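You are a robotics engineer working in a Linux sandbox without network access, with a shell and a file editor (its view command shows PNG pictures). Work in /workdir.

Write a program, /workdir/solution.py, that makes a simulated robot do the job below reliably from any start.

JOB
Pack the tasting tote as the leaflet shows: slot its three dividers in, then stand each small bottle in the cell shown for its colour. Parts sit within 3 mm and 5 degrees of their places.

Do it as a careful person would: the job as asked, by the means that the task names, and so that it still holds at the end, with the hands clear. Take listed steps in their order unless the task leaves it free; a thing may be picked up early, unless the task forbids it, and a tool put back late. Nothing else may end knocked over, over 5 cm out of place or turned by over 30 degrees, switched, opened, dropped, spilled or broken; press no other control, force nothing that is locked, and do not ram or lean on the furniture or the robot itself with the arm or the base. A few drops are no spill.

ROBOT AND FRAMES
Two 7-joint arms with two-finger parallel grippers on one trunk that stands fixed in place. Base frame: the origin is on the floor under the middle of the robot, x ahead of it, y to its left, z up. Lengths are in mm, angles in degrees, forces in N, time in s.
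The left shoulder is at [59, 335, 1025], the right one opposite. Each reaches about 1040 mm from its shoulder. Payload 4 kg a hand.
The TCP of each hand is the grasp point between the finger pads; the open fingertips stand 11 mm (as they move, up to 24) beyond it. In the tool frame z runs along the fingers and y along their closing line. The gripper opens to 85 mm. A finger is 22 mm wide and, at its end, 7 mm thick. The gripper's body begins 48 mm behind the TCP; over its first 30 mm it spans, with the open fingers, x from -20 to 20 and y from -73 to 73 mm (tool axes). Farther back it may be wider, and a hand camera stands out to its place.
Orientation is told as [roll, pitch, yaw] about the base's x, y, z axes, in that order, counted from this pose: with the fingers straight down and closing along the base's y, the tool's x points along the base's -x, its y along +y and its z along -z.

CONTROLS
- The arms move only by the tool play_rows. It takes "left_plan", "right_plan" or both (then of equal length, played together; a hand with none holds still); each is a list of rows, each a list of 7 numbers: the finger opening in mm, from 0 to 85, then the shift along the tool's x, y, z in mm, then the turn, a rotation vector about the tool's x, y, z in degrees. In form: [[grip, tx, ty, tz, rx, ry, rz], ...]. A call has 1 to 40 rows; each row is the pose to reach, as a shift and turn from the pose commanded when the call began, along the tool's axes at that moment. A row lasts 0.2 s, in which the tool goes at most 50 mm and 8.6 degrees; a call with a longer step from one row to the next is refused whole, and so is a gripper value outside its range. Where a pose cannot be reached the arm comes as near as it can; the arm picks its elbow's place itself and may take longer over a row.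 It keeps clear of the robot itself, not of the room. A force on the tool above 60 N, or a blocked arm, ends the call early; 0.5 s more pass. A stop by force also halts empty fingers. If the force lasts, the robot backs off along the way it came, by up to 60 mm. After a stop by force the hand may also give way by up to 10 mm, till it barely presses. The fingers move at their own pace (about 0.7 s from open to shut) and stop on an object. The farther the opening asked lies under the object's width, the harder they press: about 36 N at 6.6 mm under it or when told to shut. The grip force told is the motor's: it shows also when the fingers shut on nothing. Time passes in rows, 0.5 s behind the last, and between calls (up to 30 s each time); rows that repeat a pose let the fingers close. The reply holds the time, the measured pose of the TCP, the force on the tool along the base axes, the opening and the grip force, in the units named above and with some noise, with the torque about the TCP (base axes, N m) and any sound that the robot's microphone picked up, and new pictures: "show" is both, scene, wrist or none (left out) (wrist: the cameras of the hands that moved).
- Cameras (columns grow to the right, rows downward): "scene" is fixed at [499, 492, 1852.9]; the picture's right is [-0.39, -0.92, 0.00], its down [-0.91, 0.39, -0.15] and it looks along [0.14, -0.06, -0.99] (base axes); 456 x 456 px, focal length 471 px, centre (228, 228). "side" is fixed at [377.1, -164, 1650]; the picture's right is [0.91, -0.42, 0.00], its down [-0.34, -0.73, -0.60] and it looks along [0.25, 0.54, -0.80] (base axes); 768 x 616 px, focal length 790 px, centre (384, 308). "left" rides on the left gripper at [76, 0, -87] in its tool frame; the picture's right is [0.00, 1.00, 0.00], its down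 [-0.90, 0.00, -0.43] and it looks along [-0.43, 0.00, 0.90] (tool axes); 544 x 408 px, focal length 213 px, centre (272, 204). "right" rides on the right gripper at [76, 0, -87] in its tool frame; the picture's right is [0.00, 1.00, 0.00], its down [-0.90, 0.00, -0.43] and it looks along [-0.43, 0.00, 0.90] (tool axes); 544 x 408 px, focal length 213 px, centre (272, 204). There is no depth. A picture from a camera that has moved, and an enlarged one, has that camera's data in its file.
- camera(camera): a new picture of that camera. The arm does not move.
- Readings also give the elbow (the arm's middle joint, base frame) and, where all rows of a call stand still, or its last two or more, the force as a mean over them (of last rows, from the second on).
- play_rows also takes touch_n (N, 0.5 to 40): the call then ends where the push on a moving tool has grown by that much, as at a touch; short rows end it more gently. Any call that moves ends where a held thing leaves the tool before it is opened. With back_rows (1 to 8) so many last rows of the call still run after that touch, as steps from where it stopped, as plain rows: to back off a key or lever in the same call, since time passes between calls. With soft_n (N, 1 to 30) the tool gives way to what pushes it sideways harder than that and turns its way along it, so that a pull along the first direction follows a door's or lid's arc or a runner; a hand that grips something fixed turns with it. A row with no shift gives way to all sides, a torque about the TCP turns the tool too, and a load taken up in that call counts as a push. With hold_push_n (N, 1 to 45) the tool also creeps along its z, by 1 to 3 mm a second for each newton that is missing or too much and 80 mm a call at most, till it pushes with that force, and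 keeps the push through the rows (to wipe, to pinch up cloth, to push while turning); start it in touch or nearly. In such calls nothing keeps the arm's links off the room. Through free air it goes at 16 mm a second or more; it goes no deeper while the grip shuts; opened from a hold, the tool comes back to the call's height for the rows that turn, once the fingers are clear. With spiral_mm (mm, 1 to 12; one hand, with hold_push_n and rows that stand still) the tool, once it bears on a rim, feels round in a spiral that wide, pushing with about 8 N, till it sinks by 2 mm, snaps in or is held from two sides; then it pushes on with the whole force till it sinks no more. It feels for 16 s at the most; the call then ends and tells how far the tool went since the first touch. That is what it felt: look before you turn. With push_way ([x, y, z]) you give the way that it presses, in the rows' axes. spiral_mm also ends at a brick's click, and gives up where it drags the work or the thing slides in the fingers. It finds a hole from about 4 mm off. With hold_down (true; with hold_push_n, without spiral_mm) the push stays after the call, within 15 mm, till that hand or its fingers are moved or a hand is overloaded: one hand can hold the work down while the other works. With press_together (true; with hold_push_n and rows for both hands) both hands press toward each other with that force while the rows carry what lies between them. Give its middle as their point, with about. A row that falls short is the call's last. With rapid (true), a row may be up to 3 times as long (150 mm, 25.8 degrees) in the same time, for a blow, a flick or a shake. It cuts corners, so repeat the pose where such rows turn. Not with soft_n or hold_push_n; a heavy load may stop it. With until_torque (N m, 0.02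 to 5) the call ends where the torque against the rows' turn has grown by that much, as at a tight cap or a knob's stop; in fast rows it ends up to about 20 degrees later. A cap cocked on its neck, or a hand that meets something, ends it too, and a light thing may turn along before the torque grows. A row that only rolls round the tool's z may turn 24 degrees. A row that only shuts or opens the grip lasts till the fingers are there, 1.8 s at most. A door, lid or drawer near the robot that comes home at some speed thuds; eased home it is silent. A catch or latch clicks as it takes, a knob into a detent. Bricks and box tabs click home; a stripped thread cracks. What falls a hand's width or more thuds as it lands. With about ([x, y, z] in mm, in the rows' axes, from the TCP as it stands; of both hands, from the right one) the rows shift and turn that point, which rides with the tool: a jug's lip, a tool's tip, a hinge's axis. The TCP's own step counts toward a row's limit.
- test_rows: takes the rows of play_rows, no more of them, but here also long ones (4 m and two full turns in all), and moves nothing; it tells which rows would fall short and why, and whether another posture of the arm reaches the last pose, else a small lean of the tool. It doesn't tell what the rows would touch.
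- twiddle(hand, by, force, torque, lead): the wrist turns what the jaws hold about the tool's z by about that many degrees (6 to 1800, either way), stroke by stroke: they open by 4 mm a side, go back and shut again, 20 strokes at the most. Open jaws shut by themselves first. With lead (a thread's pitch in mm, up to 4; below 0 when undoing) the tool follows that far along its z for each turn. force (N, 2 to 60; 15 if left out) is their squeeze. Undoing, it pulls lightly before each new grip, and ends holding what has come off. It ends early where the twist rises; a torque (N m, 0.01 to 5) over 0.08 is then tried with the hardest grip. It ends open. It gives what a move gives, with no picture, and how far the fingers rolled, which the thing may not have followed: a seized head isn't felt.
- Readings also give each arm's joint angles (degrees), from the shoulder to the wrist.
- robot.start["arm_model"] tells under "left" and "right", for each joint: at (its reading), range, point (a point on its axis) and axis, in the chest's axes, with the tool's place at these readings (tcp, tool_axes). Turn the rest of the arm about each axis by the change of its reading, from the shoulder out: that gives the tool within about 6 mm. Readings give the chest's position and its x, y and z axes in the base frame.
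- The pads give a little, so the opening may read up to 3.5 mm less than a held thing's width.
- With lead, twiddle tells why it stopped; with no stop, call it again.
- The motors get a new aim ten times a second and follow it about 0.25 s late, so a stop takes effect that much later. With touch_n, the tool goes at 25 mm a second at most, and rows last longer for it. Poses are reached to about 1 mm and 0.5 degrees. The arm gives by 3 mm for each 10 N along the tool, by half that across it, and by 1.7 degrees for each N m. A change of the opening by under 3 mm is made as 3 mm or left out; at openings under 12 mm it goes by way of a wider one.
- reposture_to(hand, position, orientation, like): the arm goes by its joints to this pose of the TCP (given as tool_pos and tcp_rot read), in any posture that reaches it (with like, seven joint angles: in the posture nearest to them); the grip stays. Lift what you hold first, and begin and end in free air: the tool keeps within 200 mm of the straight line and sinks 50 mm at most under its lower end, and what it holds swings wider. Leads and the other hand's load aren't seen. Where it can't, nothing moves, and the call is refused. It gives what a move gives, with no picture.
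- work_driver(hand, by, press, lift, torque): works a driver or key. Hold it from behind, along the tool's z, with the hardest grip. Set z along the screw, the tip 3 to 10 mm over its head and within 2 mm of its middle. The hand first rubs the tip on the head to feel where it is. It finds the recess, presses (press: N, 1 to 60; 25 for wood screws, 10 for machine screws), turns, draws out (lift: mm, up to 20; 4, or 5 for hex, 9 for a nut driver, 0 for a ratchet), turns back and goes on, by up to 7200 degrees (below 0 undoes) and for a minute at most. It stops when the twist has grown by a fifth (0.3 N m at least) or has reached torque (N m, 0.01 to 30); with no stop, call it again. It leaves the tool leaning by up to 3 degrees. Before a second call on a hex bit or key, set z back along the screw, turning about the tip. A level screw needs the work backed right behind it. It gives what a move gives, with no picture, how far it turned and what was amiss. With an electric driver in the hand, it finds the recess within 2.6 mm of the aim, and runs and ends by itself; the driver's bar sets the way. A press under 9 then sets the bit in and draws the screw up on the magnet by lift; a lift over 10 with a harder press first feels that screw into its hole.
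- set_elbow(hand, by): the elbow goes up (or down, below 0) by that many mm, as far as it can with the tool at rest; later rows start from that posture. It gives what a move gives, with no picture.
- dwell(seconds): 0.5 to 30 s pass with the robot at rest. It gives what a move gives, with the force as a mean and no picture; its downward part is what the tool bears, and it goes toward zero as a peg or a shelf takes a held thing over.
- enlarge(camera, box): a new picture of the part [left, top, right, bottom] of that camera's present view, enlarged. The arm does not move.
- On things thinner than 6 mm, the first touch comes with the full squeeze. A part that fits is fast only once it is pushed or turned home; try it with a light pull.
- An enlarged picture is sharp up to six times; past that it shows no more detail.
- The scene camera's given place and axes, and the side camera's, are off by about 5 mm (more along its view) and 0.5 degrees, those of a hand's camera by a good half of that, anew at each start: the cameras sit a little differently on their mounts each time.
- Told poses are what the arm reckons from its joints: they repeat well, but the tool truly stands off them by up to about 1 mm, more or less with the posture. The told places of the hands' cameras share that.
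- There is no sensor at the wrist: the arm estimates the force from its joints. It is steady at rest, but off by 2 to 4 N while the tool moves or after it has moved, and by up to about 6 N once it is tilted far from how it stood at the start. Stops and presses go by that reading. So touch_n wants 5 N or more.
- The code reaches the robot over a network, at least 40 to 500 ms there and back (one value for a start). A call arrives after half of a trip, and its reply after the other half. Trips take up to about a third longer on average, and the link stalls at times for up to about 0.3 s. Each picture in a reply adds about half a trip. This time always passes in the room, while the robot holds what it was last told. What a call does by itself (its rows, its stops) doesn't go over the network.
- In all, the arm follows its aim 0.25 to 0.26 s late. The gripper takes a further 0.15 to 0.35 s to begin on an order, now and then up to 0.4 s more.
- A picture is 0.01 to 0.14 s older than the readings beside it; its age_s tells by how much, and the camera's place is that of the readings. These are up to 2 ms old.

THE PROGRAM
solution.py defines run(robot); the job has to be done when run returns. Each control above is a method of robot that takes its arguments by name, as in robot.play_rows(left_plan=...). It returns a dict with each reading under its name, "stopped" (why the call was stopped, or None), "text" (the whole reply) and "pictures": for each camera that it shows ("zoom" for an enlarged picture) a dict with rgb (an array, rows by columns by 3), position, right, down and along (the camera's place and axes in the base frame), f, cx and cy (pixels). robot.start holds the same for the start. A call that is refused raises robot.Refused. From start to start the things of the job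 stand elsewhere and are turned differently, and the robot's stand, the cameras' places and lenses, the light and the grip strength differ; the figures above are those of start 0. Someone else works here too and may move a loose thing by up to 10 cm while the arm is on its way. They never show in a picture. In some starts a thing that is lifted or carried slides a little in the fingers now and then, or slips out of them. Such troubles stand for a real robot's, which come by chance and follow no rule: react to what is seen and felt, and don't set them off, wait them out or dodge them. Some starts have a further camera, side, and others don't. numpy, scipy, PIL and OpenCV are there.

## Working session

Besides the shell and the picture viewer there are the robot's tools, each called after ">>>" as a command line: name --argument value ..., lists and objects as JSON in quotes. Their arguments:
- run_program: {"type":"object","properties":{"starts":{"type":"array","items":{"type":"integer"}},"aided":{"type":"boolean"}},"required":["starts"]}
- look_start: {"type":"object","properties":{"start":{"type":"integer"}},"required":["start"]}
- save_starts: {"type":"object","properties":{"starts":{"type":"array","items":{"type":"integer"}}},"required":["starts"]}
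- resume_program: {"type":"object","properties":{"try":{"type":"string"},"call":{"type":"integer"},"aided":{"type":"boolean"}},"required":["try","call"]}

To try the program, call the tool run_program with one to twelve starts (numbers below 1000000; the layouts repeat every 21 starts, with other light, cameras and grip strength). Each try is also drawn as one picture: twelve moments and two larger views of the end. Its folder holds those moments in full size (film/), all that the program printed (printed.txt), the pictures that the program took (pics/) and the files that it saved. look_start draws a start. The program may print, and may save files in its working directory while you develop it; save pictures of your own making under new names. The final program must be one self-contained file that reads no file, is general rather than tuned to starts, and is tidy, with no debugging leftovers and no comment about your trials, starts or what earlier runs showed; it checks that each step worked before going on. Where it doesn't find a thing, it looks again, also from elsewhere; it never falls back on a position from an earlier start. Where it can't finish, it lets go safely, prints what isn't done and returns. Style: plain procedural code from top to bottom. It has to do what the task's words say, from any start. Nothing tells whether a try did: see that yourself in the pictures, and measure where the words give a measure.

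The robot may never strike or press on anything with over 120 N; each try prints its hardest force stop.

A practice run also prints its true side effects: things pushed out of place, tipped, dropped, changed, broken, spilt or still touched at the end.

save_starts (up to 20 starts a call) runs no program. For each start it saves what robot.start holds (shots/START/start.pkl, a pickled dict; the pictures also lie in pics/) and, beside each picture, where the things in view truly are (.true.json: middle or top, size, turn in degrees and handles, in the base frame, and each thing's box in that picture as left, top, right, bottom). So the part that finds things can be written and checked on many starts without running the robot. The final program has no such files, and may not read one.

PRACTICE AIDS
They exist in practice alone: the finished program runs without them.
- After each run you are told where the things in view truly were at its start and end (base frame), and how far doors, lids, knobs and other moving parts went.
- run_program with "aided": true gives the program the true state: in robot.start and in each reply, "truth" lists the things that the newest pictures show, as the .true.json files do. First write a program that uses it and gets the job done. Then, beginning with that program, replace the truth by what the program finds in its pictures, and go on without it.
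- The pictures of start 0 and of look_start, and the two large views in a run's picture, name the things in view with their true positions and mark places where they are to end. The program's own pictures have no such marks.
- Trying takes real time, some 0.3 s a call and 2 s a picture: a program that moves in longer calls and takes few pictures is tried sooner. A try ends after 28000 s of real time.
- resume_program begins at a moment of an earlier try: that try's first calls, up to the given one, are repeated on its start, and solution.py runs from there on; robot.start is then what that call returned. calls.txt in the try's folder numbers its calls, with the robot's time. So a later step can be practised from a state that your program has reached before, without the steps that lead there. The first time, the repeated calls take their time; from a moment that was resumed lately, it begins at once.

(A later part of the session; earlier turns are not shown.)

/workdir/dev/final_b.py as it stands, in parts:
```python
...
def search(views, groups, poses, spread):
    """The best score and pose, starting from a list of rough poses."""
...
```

>>> run_program --starts '[224,225,226,227,228,229,230,231,232]'

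```text
start 224: the program ran to its end; ended at 503 s after 241 calls; force stops 0; side effects: none; picture: runs/042_start224/film.png
truly, at the start (base frame, mm): tasting tote middle [673.0, 373.0, 784.0], turned -3.0 degrees; short divider middle [602.0, 528.0, 798.0], turned 6.0 degrees; short divider middle [607.0, 484.0, 798.0], turned 6.0 degrees; long divider middle [597.0, 573.0, 809.0], turned 6.0 degrees; small elderberry bottle middle [616.0, 182.0, 832.0], turned 111.0 degrees; small gooseberry bottle middle [583.0, 16.0, 832.0], turned 78.0 degrees; small raspberry bottle middle [685.0, -70.0, 832.0], turned 102.0 degrees; small dandelion bottle middle [673.0, 97.0, 832.0], turned 150.0 degrees; small blueberry bottle middle [534.0, 138.0, 832.0], turned 0.0 degrees; small rosehip bottle middle [534.0, -112.0, 832.0], turned -76.0 degrees; divider stand middle [602.0, 527.0, 754.0], turned -84.0 degrees
truly, at the end (base frame, mm): tasting tote middle [673.0, 374.0, 784.0], turned -3.0 degrees; short divider middle [644.0, 376.0, 798.0], turned 87.0 degrees; short divider middle [701.0, 373.0, 798.0], turned 87.0 degrees; long divider middle [673.0, 374.0, 809.0], turned -3.0 degrees; small elderberry bottle middle [617.0, 404.0, 840.0], turned 144.0 degrees; small gooseberry bottle middle [673.0, 401.0, 840.0], turned 120.0 degrees; small raspberry bottle middle [732.0, 399.0, 840.0], turned 144.0 degrees; small dandelion bottle middle [615.0, 347.0, 840.0], turned 177.0 degrees; small blueberry bottle middle [672.0, 346.0, 840.0], turned 58.0 degrees; small rosehip bottle middle [728.0, 343.0, 840.0], turned -23.0 degrees; divider stand middle [601.0, 530.0, 754.0], turned -84.0 degrees; leaflet middle [989.0, 425.0, 873.0],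 turned -91.0 degrees
The tote is packed.

start 225: the program ran to its end; ended at 408 s after 221 calls; force stops 0; side effects: none; picture: runs/042_start225/film.png
truly, at the start (base frame, mm): tasting tote middle [738.0, 352.0, 784.0], turned -159.0 degrees; short divider middle [620.0, 555.0, 798.0], turned -8.0 degrees; short divider middle [613.0, 511.0, 798.0], turned -8.0 degrees; long divider middle [626.0, 600.0, 809.0], turned -8.0 degrees; small elderberry bottle middle [712.0, 167.0, 832.0], turned 137.0 degrees; small gooseberry bottle middle [556.0, -8.0, 832.0], turned -176.0 degrees; small raspberry bottle middle [535.0, 268.0, 832.0], turned -11.0 degrees; small dandelion bottle middle [550.0, 85.0, 832.0], turned 77.0 degrees; small blueberry bottle middle [626.0, 183.0, 832.0], turned -81.0 degrees; small rosehip bottle middle [649.0, 10.0, 832.0], turned 12.0 degrees; divider stand middle [619.0, 554.0, 754.0], turned -98.0 degrees
truly, at the end (base frame, mm): tasting tote middle [738.0, 353.0, 784.0], turned -159.0 degrees; short divider middle [712.0, 342.0, 798.0], turned -69.0 degrees; short divider middle [765.0, 363.0, 798.0], turned -69.0 degrees; long divider middle [738.0, 353.0, 809.0], turned 21.0 degrees; small elderberry bottle middle [801.0, 345.0, 840.0], turned 159.0 degrees; small gooseberry bottle middle [749.0, 326.0, 840.0], turned -140.0 degrees; small raspberry bottle middle [696.0, 304.0, 840.0], turned 10.0 degrees; small dandelion bottle middle [781.0, 399.0, 840.0], turned 98.0 degrees; small blueberry bottle middle [727.0, 379.0, 840.0], turned -60.0 degrees; small rosehip bottle middle [675.0, 358.0, 840.0], turned 34.0 degrees; divider stand middle [619.0, 554.0, 754.0], turned -98.0 degrees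; leaflet middle [998.0, 256.0, 873.0], turned -86.0 degrees
The tote is packed.

start 226: the program ran to its end; ended at 409 s after 236 calls; force stops 0; side effects: none; picture: runs/042_start226/film.png
truly, at the start (base frame, mm): tasting tote middle [755.0, 417.0, 784.0], turned -6.0 degrees; short divider middle [587.0, 663.0, 798.0], turned -13.0 degrees; short divider middle [577.0, 619.0, 798.0], turned -13.0 degrees; long divider middle [597.0, 707.0, 809.0], turned -13.0 degrees; small elderberry bottle middle [699.0, 267.0, 832.0], turned -17.0 degrees; small gooseberry bottle middle [711.0, -63.0, 832.0], turned 84.0 degrees; small raspberry bottle middle [695.0, 185.0, 832.0], turned 57.0 degrees; small dandelion bottle middle [577.0, 28.0, 832.0], turned 153.0 degrees; small blueberry bottle middle [607.0, 246.0, 832.0], turned -108.0 degrees; small rosehip bottle middle [875.0, 48.0, 832.0], turned 29.0 degrees; divider stand middle [587.0, 661.0, 754.0], turned -103.0 degrees
truly, at the end (base frame, mm): tasting tote middle [755.0, 417.0, 784.0], turned -6.0 degrees; short divider middle [727.0, 421.0, 798.0], turned 84.0 degrees; short divider middle [783.0, 415.0, 798.0], turned 84.0 degrees; long divider middle [755.0, 417.0, 809.0], turned -6.0 degrees; small elderberry bottle middle [701.0, 452.0, 840.0], turned -8.0 degrees; small gooseberry bottle middle [757.0, 448.0, 840.0], turned 123.0 degrees; small raspberry bottle middle [816.0, 441.0, 840.0], turned 81.0 degrees; small dandelion bottle middle [695.0, 395.0, 840.0], turned -168.0 degrees; small blueberry bottle middle [752.0, 390.0, 840.0], turned -98.0 degrees; small rosehip bottle middle [809.0, 383.0, 840.0], turned 69.0 degrees; leaflet middle [1025.0,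 405.0, 873.0], turned -79.0 degrees; divider stand middle [588.0, 665.0, 754.0], turned -103.0 degrees
The tote is packed.

start 227: the program ran to its end; ended at 487 s after 288 calls; force stops 0; side effects: none; picture: runs/042_start227/film.png
truly, at the start (base frame, mm): tasting tote middle [736.0, 365.0, 784.0], turned 72.0 degrees; short divider middle [710.0, 570.0, 798.0], turned -6.0 degrees; short divider middle [705.0, 525.0, 798.0], turned -6.0 degrees; long divider middle [715.0, 615.0, 809.0], turned -6.0 degrees; small elderberry bottle middle [559.0, 1.0, 832.0], turned -32.0 degrees; small gooseberry bottle middle [590.0, 137.0, 832.0], turned 155.0 degrees; small raspberry bottle middle [678.0, -25.0, 832.0], turned -70.0 degrees; small dandelion bottle middle [753.0, 166.0, 832.0], turned -132.0 degrees; small blueberry bottle middle [599.0, 426.0, 832.0], turned 99.0 degrees; small rosehip bottle middle [843.0, 182.0, 832.0], turned -64.0 degrees; divider stand middle [710.0, 568.0, 754.0], turned -96.0 degrees
truly, at the end (base frame, mm): tasting tote middle [737.0, 365.0, 784.0], turned 72.0 degrees; short divider middle [728.0, 338.0, 798.0], turned -18.0 degrees; short divider middle [745.0, 392.0, 798.0], turned -18.0 degrees; long divider middle [736.0, 365.0, 809.0], turned 72.0 degrees; small elderberry bottle middle [691.0, 318.0, 840.0], turned -16.0 degrees; small gooseberry bottle middle [709.0, 373.0, 840.0], turned -179.0 degrees; small raspberry bottle middle [729.0, 427.0, 840.0], turned -31.0 degrees; small dandelion bottle middle [746.0, 302.0, 840.0], turned -120.0 degrees; small blueberry bottle middle [764.0, 358.0, 840.0], turned 67.0 degrees; small rosehip bottle middle [782.0, 410.0, 840.0],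 turned -49.0 degrees; leaflet middle [1006.0, 248.0, 873.0], turned -88.0 degrees; divider stand middle [710.0, 570.0, 754.0], turned -96.0 degrees
The tote is packed.

start 228: the program ran to its end; ended at 444 s after 245 calls; force stops 0; side effects: none; picture: runs/042_start228/film.png
truly, at the start (base frame, mm): tasting tote middle [605.0, 335.0, 784.0], turned -106.0 degrees; short divider middle [648.0, 550.0, 798.0], turned 8.0 degrees; short divider middle [654.0, 506.0, 798.0], turned 8.0 degrees; long divider middle [642.0, 595.0, 809.0], turned 8.0 degrees; small elderberry bottle middle [611.0, -42.0, 832.0], turned 8.0 degrees; small gooseberry bottle middle [627.0, 34.0, 832.0], turned -14.0 degrees; small raspberry bottle middle [813.0, 78.0, 832.0], turned -103.0 degrees; small dandelion bottle middle [823.0, 284.0, 832.0], turned -10.0 degrees; small blueberry bottle middle [570.0, 153.0, 832.0], turned -135.0 degrees; small rosehip bottle middle [696.0, 139.0, 832.0], turned -130.0 degrees; divider stand middle [648.0, 549.0, 754.0], turned -82.0 degrees
truly, at the end (base frame, mm): tasting tote middle [605.0, 335.0, 784.0], turned -106.0 degrees; short divider middle [597.0, 308.0, 798.0], turned -16.0 degrees; short divider middle [613.0, 362.0, 798.0], turned -16.0 degrees; long divider middle [605.0, 335.0, 809.0], turned 74.0 degrees; small elderberry bottle middle [648.0, 380.0, 840.0], turned 41.0 degrees; small gooseberry bottle middle [631.0, 326.0, 840.0], turned 14.0 degrees; small raspberry bottle middle [616.0, 271.0, 840.0], turned -89.0 degrees; small dandelion bottle middle [595.0, 398.0, 840.0], turned -14.0 degrees; small blueberry bottle middle [579.0, 343.0, 840.0], turned -121.0 degrees; small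 rosehip bottle middle [562.0, 288.0, 840.0], turned -97.0 degrees; divider stand middle [648.0, 550.0, 754.0], turned -82.0 degrees
The tote is packed.

start 229: the program ran to its end; ended at 365 s after 230 calls; force stops 0; side effects: none; picture: runs/042_start229/film.png
truly, at the start (base frame, mm): tasting tote middle [706.0, 411.0, 784.0], turned 93.0 degrees; short divider middle [602.0, 625.0, 798.0], turned 19.0 degrees; short divider middle [617.0, 582.0, 798.0], turned 19.0 degrees; long divider middle [588.0, 668.0, 809.0], turned 19.0 degrees; small elderberry bottle middle [600.0, 109.0, 832.0], turned -146.0 degrees; small gooseberry bottle middle [694.0, 193.0, 832.0], turned -124.0 degrees; small raspberry bottle middle [624.0, 18.0, 832.0], turned -141.0 degrees; small dandelion bottle middle [586.0, 267.0, 832.0], turned -173.0 degrees; small blueberry bottle middle [718.0, -38.0, 832.0], turned 38.0 degrees; small rosehip bottle middle [582.0, 384.0, 832.0], turned 100.0 degrees; divider stand middle [603.0, 624.0, 754.0], turned -71.0 degrees
truly, at the end (base frame, mm): tasting tote middle [708.0, 411.0, 784.0], turned 93.0 degrees; short divider middle [709.0, 382.0, 798.0], turned 3.0 degrees; short divider middle [706.0, 439.0, 798.0], turned 3.0 degrees; long divider middle [708.0, 411.0, 809.0], turned 93.0 degrees; small elderberry bottle middle [683.0, 353.0, 840.0], turned -113.0 degrees; small gooseberry bottle middle [680.0, 409.0, 840.0], turned -88.0 degrees; small raspberry bottle middle [677.0, 466.0, 840.0], turned -89.0 degrees; small dandelion bottle middle [739.0, 355.0, 840.0], turned 171.0 degrees; small blueberry bottle middle [736.0, 411.0, 840.0], turned 86.0 degrees; small rosehip bottle middle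 [732.0, 471.0, 840.0], turned 133.0 degrees; leaflet middle [1003.0, 282.0, 873.0], turned -86.0 degrees; divider stand middle [602.0, 627.0, 754.0], turned -72.0 degrees
The tote is packed.

start 230: the program ran to its end; ended at 638 s after 360 calls; force stops 0; side effects: none; picture: runs/042_start230/film.png
truly, at the start (base frame, mm): tasting tote middle [691.0, 372.0, 784.0], turned -133.0 degrees; short divider middle [724.0, 606.0, 798.0], turned -12.0 degrees; short divider middle [715.0, 561.0, 798.0], turned -12.0 degrees; long divider middle [733.0, 650.0, 809.0], turned -12.0 degrees; small elderberry bottle middle [681.0, -69.0, 832.0], turned -154.0 degrees; small gooseberry bottle middle [609.0, 80.0, 832.0], turned -87.0 degrees; small raspberry bottle middle [716.0, 165.0, 832.0], turned 6.0 degrees; small dandelion bottle middle [532.0, 200.0, 832.0], turned 150.0 degrees; small blueberry bottle middle [562.0, -21.0, 832.0], turned -72.0 degrees; small rosehip bottle middle [847.0, 104.0, 832.0], turned 179.0 degrees; divider stand middle [724.0, 604.0, 754.0], turned -102.0 degrees
truly, at the end (base frame, mm): tasting tote middle [691.0, 371.0, 784.0], turned -133.0 degrees; short divider middle [672.0, 350.0, 798.0], turned -42.0 degrees; short divider middle [711.0, 392.0, 798.0], turned -43.0 degrees; long divider middle [692.0, 371.0, 809.0], turned 47.0 degrees; small elderberry bottle middle [751.0, 392.0, 840.0], turned -120.0 degrees; small gooseberry bottle middle [713.0, 353.0, 840.0], turned -55.0 degrees; small raspberry bottle middle [674.0, 309.0, 840.0], turned 19.0 degrees; small dandelion bottle middle [710.0, 431.0, 840.0], turned -163.0 degrees; small blueberry bottle middle [670.0, 390.0, 840.0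], turned -40.0 degrees; small rosehip bottle middle [632.0, 348.0, 840.0], turned 166.0 degrees; divider stand middle [725.0, 610.0, 754.0], turned -101.0 degrees; leaflet middle [970.0, 425.0, 873.0], turned -86.0 degrees
The tote is packed.

start 231: the program ran to its end; ended at 456 s after 253 calls; force stops 0; side effects: none; picture: runs/042_start231/film.png
truly, at the start (base frame, mm): tasting tote middle [737.0, 382.0, 784.0], turned -89.0 degrees; short divider middle [626.0, 641.0, 798.0], turned -33.0 degrees; short divider middle [602.0, 603.0, 798.0], turned -33.0 degrees; long divider middle [651.0, 679.0, 809.0], turned -33.0 degrees; small elderberry bottle middle [591.0, 373.0, 832.0], turned 7.0 degrees; small gooseberry bottle middle [679.0, 97.0, 832.0], turned -126.0 degrees; small raspberry bottle middle [748.0, 218.0, 832.0], turned -26.0 degrees; small dandelion bottle middle [593.0, 68.0, 832.0], turned 148.0 degrees; small blueberry bottle middle [548.0, 292.0, 832.0], turned 154.0 degrees; small rosehip bottle middle [564.0, 157.0, 832.0], turned 18.0 degrees; divider stand middle [625.0, 639.0, 754.0], turned -123.0 degrees
truly, at the end (base frame, mm): tasting tote middle [738.0, 382.0, 784.0], turned -89.0 degrees; short divider middle [739.0, 353.0, 798.0], turned 1.0 degrees; short divider middle [738.0, 410.0, 798.0], turned 1.0 degrees; long divider middle [738.0, 382.0, 809.0], turned 91.0 degrees; small elderberry bottle middle [764.0, 439.0, 840.0], turned 16.0 degrees; small gooseberry bottle middle [767.0, 383.0, 840.0], turned -94.0 degrees; small raspberry bottle middle [767.0, 326.0, 840.0], turned -10.0 degrees; small dandelion bottle middle [708.0, 438.0, 840.0], turned -166.0 degrees; small blueberry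 bottle middle [709.0, 381.0, 840.0], turned -160.0 degrees; small rosehip bottle middle [710.0, 325.0, 840.0], turned 19.0 degrees; leaflet middle [1041.0, 356.0, 873.0], turned -94.0 degrees; divider stand middle [625.0, 639.0, 754.0], turned -123.0 degrees
The tote is packed.

start 232: the program ran to its end; ended at 463 s after 230 calls; force stops 0; side effects: none; picture: runs/042_start232/film.png
truly, at the start (base frame, mm): tasting tote middle [777.0, 434.0, 784.0], turned 166.0 degrees; short divider middle [602.0, 683.0, 798.0], turned 30.0 degrees; short divider middle [625.0, 644.0, 798.0], turned 30.0 degrees; long divider middle [580.0, 722.0, 809.0], turned 30.0 degrees; small elderberry bottle middle [601.0, 537.0, 832.0], turned 77.0 degrees; small gooseberry bottle middle [719.0, 258.0, 832.0], turned 69.0 degrees; small raspberry bottle middle [610.0, 81.0, 832.0], turned 25.0 degrees; small dandelion bottle middle [507.0, 56.0, 832.0], turned -176.0 degrees; small blueberry bottle middle [549.0, 215.0, 832.0], turned 111.0 degrees; small rosehip bottle middle [612.0, 442.0, 832.0], turned -165.0 degrees
truly, at the end (base frame, mm): tasting tote middle [777.0, 436.0, 784.0], turned 166.0 degrees; short divider middle [749.0, 442.0, 798.0], turned 76.0 degrees; short divider middle [805.0, 428.0, 798.0], turned 76.0 degrees; long divider middle [777.0, 435.0, 809.0], turned -14.0 degrees; small elderberry bottle middle [825.0, 393.0, 840.0], turned 63.0 degrees; small gooseberry bottle middle [770.0, 407.0, 840.0], turned 70.0 degrees; small raspberry bottle middle [715.0, 421.0, 840.0], turned 55.0 degrees; small dandelion bottle middle [840.0, 449.0, 840.0], turned -130.0 degrees; small blueberry bottle middle [784.0, 463.0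, 840.0], turned 82.0 degrees; small rosehip bottle middle [728.0, 475.0, 840.0], turned -180.0 degrees; divider stand middle [602.0, 683.0, 754.0], turned -61.0 degrees; leaflet middle [1044.0, 386.0, 873.0], turned -96.0 degrees
The tote is packed.
```

```bash
cd /workdir; python - <<'EOF'
s=open('dev/chk41.py').read()
a=s.index('D={'); b=s.index('}\n',a)
new='''D={
224:[(673,374,-3),(644,376,87),(701,373,87),(673,374,-3),(617,404),(673,401),(732,399),(615,347),(672,346),(728,343)],
225:[(738,353,-159),(712,342,-69),(765,363,-69),(738,353,21),(801,345),(749,326),(696,304),(781,399),(727,379),(675,358)],
226:[(755,417,-6),(727,421,84),(783,415,84),(755,417,-6),(701,452),(757,448),(816,441),(695,395),(752,390),(809,383)],
227:[(737,365,72),(728,338,-18),(745,392,-18),(736,365,72),(691,318),(709,373),(729,427),(746,302),(764,358),(782,410)],
228:[(605,335,-106),(597,308,-16),(613,362,-16),(605,335,74),(648,380),(631,326),(616,271),(595,398),(579,343),(562,288)],
229:[(708,411,93),(709,382,3),(706,439,3),(708,411,93),(683,353),(680,409),(677,466),(739,355),(736,411),(732,471)],
230:[(691,371,-133),(672,350,-42),(711,392,-43),(692,371,47),(751,392),(713,353),(674,309),(710,431),(670,390),(632,348)],
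231:[(738,382,-89),(739,353,1),(738,410,1),(738,382,91),(764,439),(767,383),(767,326),(708,438),(709,381),(710,325)],
232:[(777,436,166),(749,442,76),(805,428,76),(777,435,-14),(825,393),(770,407),(715,421),(840,449),(784,463),(728,475)],
'''
open('dev/chk42.py','w').write(s[:a]+new+s[b:])
EOF
python dev/chk42.py; ls runs/042_start230/pics | head -8; cat runs/042_start230/pics/$(ls runs/042_start230/pics | grep json | sed -n 8p); cmp solution.py dev/final_b.py && cmp solution.py runs/042_start230/solution.py && echo same
```

```text
224 [0.6 0.5 0.5 2.  2.5 1.1 2.1 0.5 0.5] turn [0, 0, 0] max 2.5
225 [0.5 0.3 0.5 1.5 0.6 1.7 0.6 1.  0.8] turn [0, 0, 0] max 1.7
226 [0.6 0.6 0.5 0.4 2.4 1.7 0.4 0.8 0.3] turn [0, 0, 0] max 2.4
227 [0.3 0.4 0.5 1.9 1.  2.3 0.1 1.7 0.9] turn [0, 0, 0] max 2.3
228 [0.8 0.4 0.5 1.9 2.1 1.7 1.3 1.  0.4] turn [0, 0, 0] max 2.1
229 [0.5 0.4 0.5 1.1 1.1 1.  0.5 1.5 1.9] turn [0, 0, 0] max 1.9
230 [0.2 0.5 0.7 0.9 1.9 0.9 1.  0.5 0.5] turn [1, 0, 0] max 1.9
231 [0.5 0.5 0.5 2.1 0.5 1.1 1.1 1.1 1.1] turn [0, 0, 0] max 2.1
232 [0.5 0.8 0.5 1.1 0.9 0.7 1.  0.3 2. ] turn [0, 0, 0] max 2.0
000_left.json
000_left.png
000_right.json
000_right.png
000_scene.json
000_scene.png
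000_side.json
000_side.png
{"position": [518.2, -409.7, 1397.3], "right": [0.9393, -0.343, 0.0012], "down": [-0.2221, -0.611, -0.7599], "along": [0.2614, 0.7135, -0.6501], "f": 408.7, "cx": 235.6, "cy": 165.5, "age_s": 0.047}same
```

View /workdir/runs/042_start230/film.png

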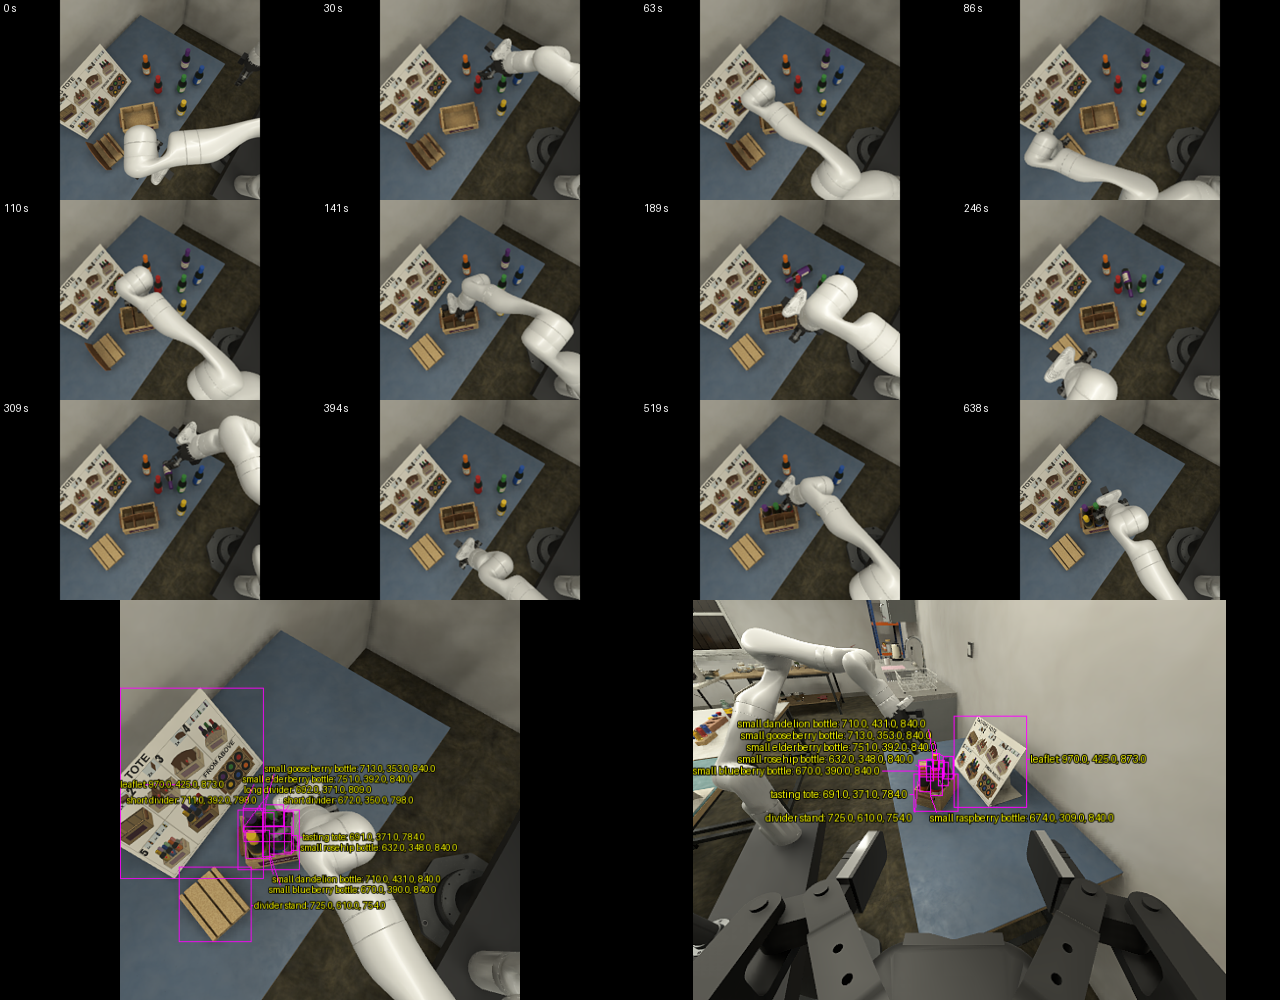

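```bash
cd /workdir; ls runs/042_start230/pics | sed -n 9,30p | tr '\n' ' '; echo; python - <<'EOF'
import glob,re
for d in sorted(glob.glob('runs/04[12]_start*')):
    s=''.join({'play_rows':'p','camera':'C','enlarge':'e','reposture_to':'R'}[l.split()[-1]] for l in open(d+'/calls.txt'))
    s=re.sub(r'p{3,}',lambda m:f'[{len(m.group())}]',s)
    print(d[-3:],s)
EOF
```

```text
008_left.json 008_left.png 010_left.json 010_left.png 013_left.json 013_left.png 014_zoom.json 014_zoom.png 017_zoom.json 017_zoom.png 019_zoom.json 019_zoom.png 022_zoom.json 022_zoom.png 024_zoom.json 024_zoom.png 025_zoom.json 025_zoom.png 028_left.json 028_left.png 029_zoom.json 029_zoom.png 
212 pRpRpCpCpCepepepepeepCepe[4]eepee[6]eepCepe[4]eepee[6]eepCepe[4]Cepee[6]eepCepe[4]eepee[7]eepCepe[4]eepee[6]eepCepe[4]eepee[7]eepCepe[4]eepee[6]eepCepe[4]eepee[10]eepCpCpCeppeepCepe[4]eepee[9]eeee
213 pRpRpCpCpCepepepepeepCepe[4]eepee[6]eepCepe[4]eepee[6]eepCepe[4]CepCe[6]eepCepe[4]eepee[10]eepCepe[4]eepee[7]eepCpCpCeppeepCepe[4]eepee[9]eepCepe[4]eepee[6]eepCepe[4]eepee[6]eepCepe[4]eeppee[6]eeee
214 pRpRpCpCpCepepepepeepCepe[4]eepee[6]eepCepe[4]eepee[6]eepCepe[4]CepCe[6]eepCepe[4]eepee[7]eepCepe[4]eepee[6]eepCepe[4]eepee[6]eepCepe[4]ee[4]CpCpCepCepe[4]eepee[10]eepCepe[4]ee[4]CpCpCepCepe[4]eepee[8]eepCepe[4]eepee[8]eeee
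215 pRpRpCpCpCepepepepeepCepe[4]eepee[6]eepCepe[4]eepee[6]eepCepe[4]Cepee[6]eepCepe[4]eepee[8]eepCepe[4]eepee[10]eepCepe[4]eepee[6]eepCepe[4]eepee[9]eepCepe[4]eepee[7]eepCepe[4]eepee[6]eeee
216 pRpRpCpCpCepepepepeepCepe[4]eepee[6]eepCepe[4]eepee[6]eepCepe[4]CepCe[6]eepCepe[4]eepee[7]eepCepe[4]eepee[10]eepCepe[4]eepee[10]eepCepe[4]eepee[8]eepCepe[4]eepee[6]eepCepe[4]eepee[10]eeee
217 pRpRpCpCpCepepepepeepCepe[4]eepee[6]eepCepe[4]eepee[6]eepCepe[4]CepCe[6]eepCepe[4]eepee[6]eepCepe[4]ee[4]CpCpCepCepe[4]eepee[10]eepCepe[4]eepee[6]eepCepe[4]eeppee[9]eepCepe[4]eepee[6]eepCepe[4]eepee[10]eeee
218 pRpRpCpCpCepepepepeepCepe[4]eepee[6]eepCepe[4]eepee[6]eepCepe[4]Cepee[6]eepCepe[4]eepee[9]eepCepe[4]eepee[7]eepCepe[4]eepee[6]eepCepe[4]eepee[6]eepCepe[4]eepee[6]eepCepe[4]eepee[6]eeee
219 pRpRpCpCpCepepepepeepCepe[4]eepee[6]eepCepe[4]eepee[6]eepCepe[4]CepCe[6]eepCepe[4]eepee[7]eepCepe[4]eepee[6]eepCepe[4]eepee[6]eepCepe[4]eepee[8]eepCepe[4]eepee[6]eepCepe[4]eepee[6]eeee
220 pRpRpCpCpCepepepepeepCepe[4]eepee[6]eepCepe[4]eepee[6]eepCepe[4]CepCe[6]eepCepe[4]eepee[8]eepCepe[4]eepee[6]eepCepe[4]eepee[6]eepCepe[4]eepee[7]eepCepe[4]eepee[7]eepCepe[4]eepee[6]eeee
221 pRpRpCpCpCepepepepeepCepe[4]eepee[6]eepCepe[4]eepee[6]eepCepe[4]CepCe[6]eepCepe[4]eepee[8]eepCepe[4]eepee[6]eepCepe[4]eepee[6]eepCepe[4]eepee[6]eepCepe[4]eepee[8]eepCepe[4]ee[4]CpCpCepCepe[4]eepee[6]eeee
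222 pRpRpCpCpCepepepepeepCepe[4]eepee[6]eepCepe[4]eepee[6]eepCepe[4]CepCe[6]eepCepe[4]eepee[6]eepCepe[4]eepee[6]eepCepe[4]eepee[6]eepCepe[4]eepee[6]eepCepe[4]eepee[7]eepCepe[4]eepee[10]eeee
223 pRpRpCpCpCepepepepee[7]eepCepe[4]eepee[6]eepCepe[4]eepee[6]eepCepe[4]CepCe[6]eepCepe[4]eepee[6]eepCepe[4]eepee[9]eepCepe[4]eepee[6]eepCepe[4]eepee[6]eepCepe[4]eepee[6]eepCepe[4]eepee[9]eeee
224 pRpRpCpCpCepepepepeepCepe[4]eepee[4]epCpCpCepCpCpCeppeepCepe[4]eepee[6]eepCepe[4]Cepee[6]eepCepe[4]eepee[6]eepCepe[4]eepee[7]eepCepe[4]eepee[6]eepCepe[4]eepee[7]eepCepe[4]eepee[10]eepCepe[4]eepee[6]eeee
225 pRpRpCpCpCepepepepeepCepe[4]eepee[6]eepCepe[4]eepee[6]eepCepe[4]CepCe[6]eepCepe[4]eepee[6]eepCepe[4]eepee[6]eepCepe[4]eepee[6]eepCepe[4]eepee[6]eepCepe[4]eepee[6]eepCepe[4]eepee[7]eeee
226 pRpRpCpCpCepepepepeepCepe[4]Cepee[6]eepCepe[4]eepee[6]eepCepe[4]CepCe[6]eepCepe[4]eepee[6]eepCepe[4]eepee[6]eepCepe[4]eepee[10]eepCepe[4]eepee[10]CpCpCeppeepCepe[4]eepee[6]eepCepe[4]eepee[6]eeee
227 pRpRpCpCpCepepepepepepeepCepe[4]eepee[6]eepCepe[4]eepee[6]eepCepe[4]CepCe[6]eepCepe[4]ee[4]CpCpCepCepe[4]eepee[6]eepCepe[4]eepee[7]eepCepe[4]ee[4]CpCpCepCepe[4]ee[4]CpCpCepCepe[4]eepee[6]eepCepe[4]eepee[6]eepCepe[4]eepee[6]eepCepe[4]eepee[6]eeee
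228 pRpRpCpCpCepepepepeepCepe[4]eepee[6]eepCepe[4]eepee[6]eepCepe[4]CepCe[6]eepCepe[4]eepee[6]eepCepe[4]ee[4]CpCpCepCepe[4]eepee[6]eepCepe[4]eepee[8]eepCepe[4]eepee[6]eepCepe[4]eepee[6]eepCepe[4]eepee[8]eeee
229 pRpRpCpCpCepepepepeepCepe[4]eepee[6]eepCepe[4]eepee[6]eepCepe[4]Cepee[6]eepCepe[4]eepee[10]eepCepe[4]eepee[10]eepCepe[4]eepee[6]eepCepe[4]eepee[6]eepCepe[4]eepee[6]eepCepe[4]eepee[8]eeee
230 pRpRpCpCpCepepepepeepCepe[4]eepee[6]eepCepe[4]eepee[6]eepCepe[4]CepCe[6]eepCepe[4]ee[3]CpCpCepCpCpCepCepe[4]eepeepee[4]CpCpCepCepC[4]CepCepCe[4]CpCpCepCpCpCepCepC[4]CeppCepCe[4]CpCpCepCepe[4]eepee[9]eepCepe[4]eepee[7]eepCepe[6]CpCpCepCepe[4]eepee[6]eepCepe[4]eepee[9]eepCepe[4]eepee[6]eepCepe[4]eepee[6]eeee
231 pRpRpCpCpCepepepepeepCepe[4]eepee[6]eepCepe[4]eepee[6]eepCepe[4]CepCe[6]eepCepe[4]ee[4]CpCpCepCepe[4]eepee[10]eepCepe[4]eepee[10]eepCepe[4]eepee[8]eepCepe[4]eepee[8]eepCepe[4]eepee[6]eepCepe[4]eepee[6]eeee
232 pRpRpCpCpCepepepepeepCepe[4]Cepee[4]ee[6]eepCepe[4]eepee[6]eepCepe[4]CepCe[6]eepCepe[4]eepee[6]eepCepe[4]eepee[6]eepCepe[4]eepee[6]eepCepe[4]eepee[6]eepCepe[4]eepee[10]eepCepe[4]eepee[6]eeee
```

```bash
cd /workdir; cat > dev/slipmont.py <<'EOF'
import glob,re,cv2,numpy as np
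tiles=[]
def add(d,pics,idx,label):
    im=cv2.resize(cv2.imread(pics[idx]),(320,240)); cv2.putText(im,f'{d[-3:]} c{idx+1} {label}',(4,16),0,.5,(0,255,255),1); tiles.append(im)
for d in sorted(glob.glob('runs/04[12]_start*')):
    s=''.join({'play_rows':'p','camera':'C','enlarge':'e','reposture_to':'R'}[l.split()[-1]] for l in open(d+'/calls.txt'))
    files=[f for f in sorted(glob.glob(d+'/pics/*.png')) if '/000_' not in f]
    idx=[i for i,c in enumerate(s) if c in 'Ce']
    if len(files)!=len(idx): print(d,len(files),len(idx))
    pics=dict(zip(idx,files))
    for m in re.finditer(r'pCepeppppee(p{3,4})CpCpCe',s): add(d,pics,m.start(1)-1,'after lift')
    if d[-3:]=='224':
        m=re.search(r'eepee(pppp)epCpCpCe',s); add(d,pics,m.start(1)-1,'hover'); add(d,pics,s.index('ppee',m.end())+2,'check')
    if d[-3:]=='226':
        m=re.search(r'eepee(p{10})CpCpCeppee',s); add(d,pics,m.start(1)-1,'hover'); add(d,pics,m.end()-2,'check')
    if d[-3:]=='230':
        m=re.search(r'eeppp(C)p(C)p(C)e',s); add(d,pics,m.start(3),'look round')
        m=re.search(r'pCepeppppppCpCp(C)e',s); add(d,pics,m.start(1),'look round 2')
while len(tiles)%4: tiles.append(np.zeros_like(tiles[0]))
cv2.imwrite('dev/slips.png',np.vstack([np.hstack(tiles[k:k+4]) for k in range(0,len(tiles),4)]))
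EOF
python dev/slipmont.py
```

```text
(no output)
```

View /workdir/dev/slips.png

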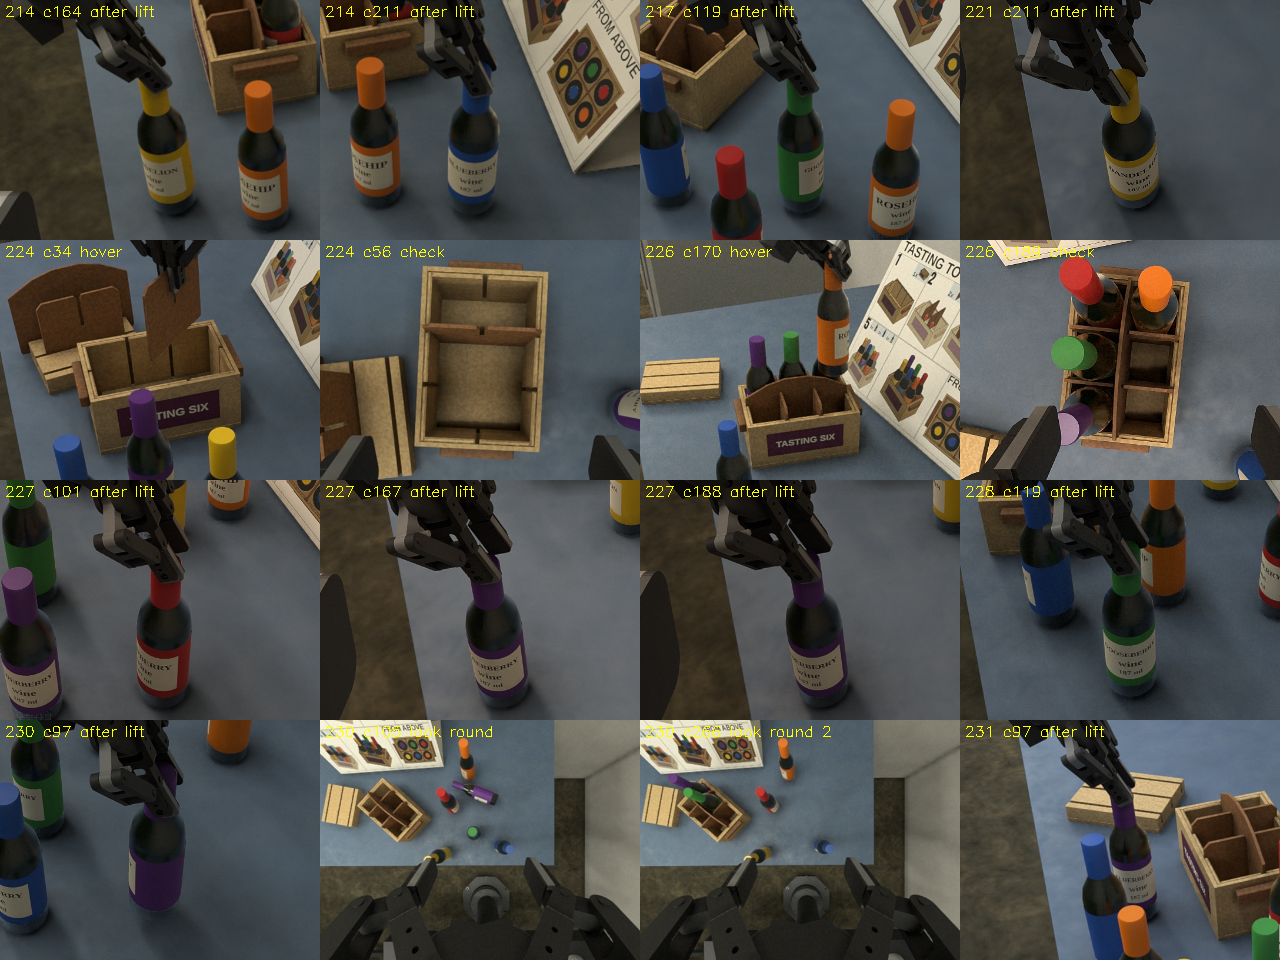

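```bash
cd /workdir; for d in runs/04[12]_start*; do cmp -s solution.py $d/solution.py || echo differs $d; done; echo checked; grep -niE "truth|trace|pickle|open\(|start [0-9]|trial|debug" solution.py
```

```text
checked
```

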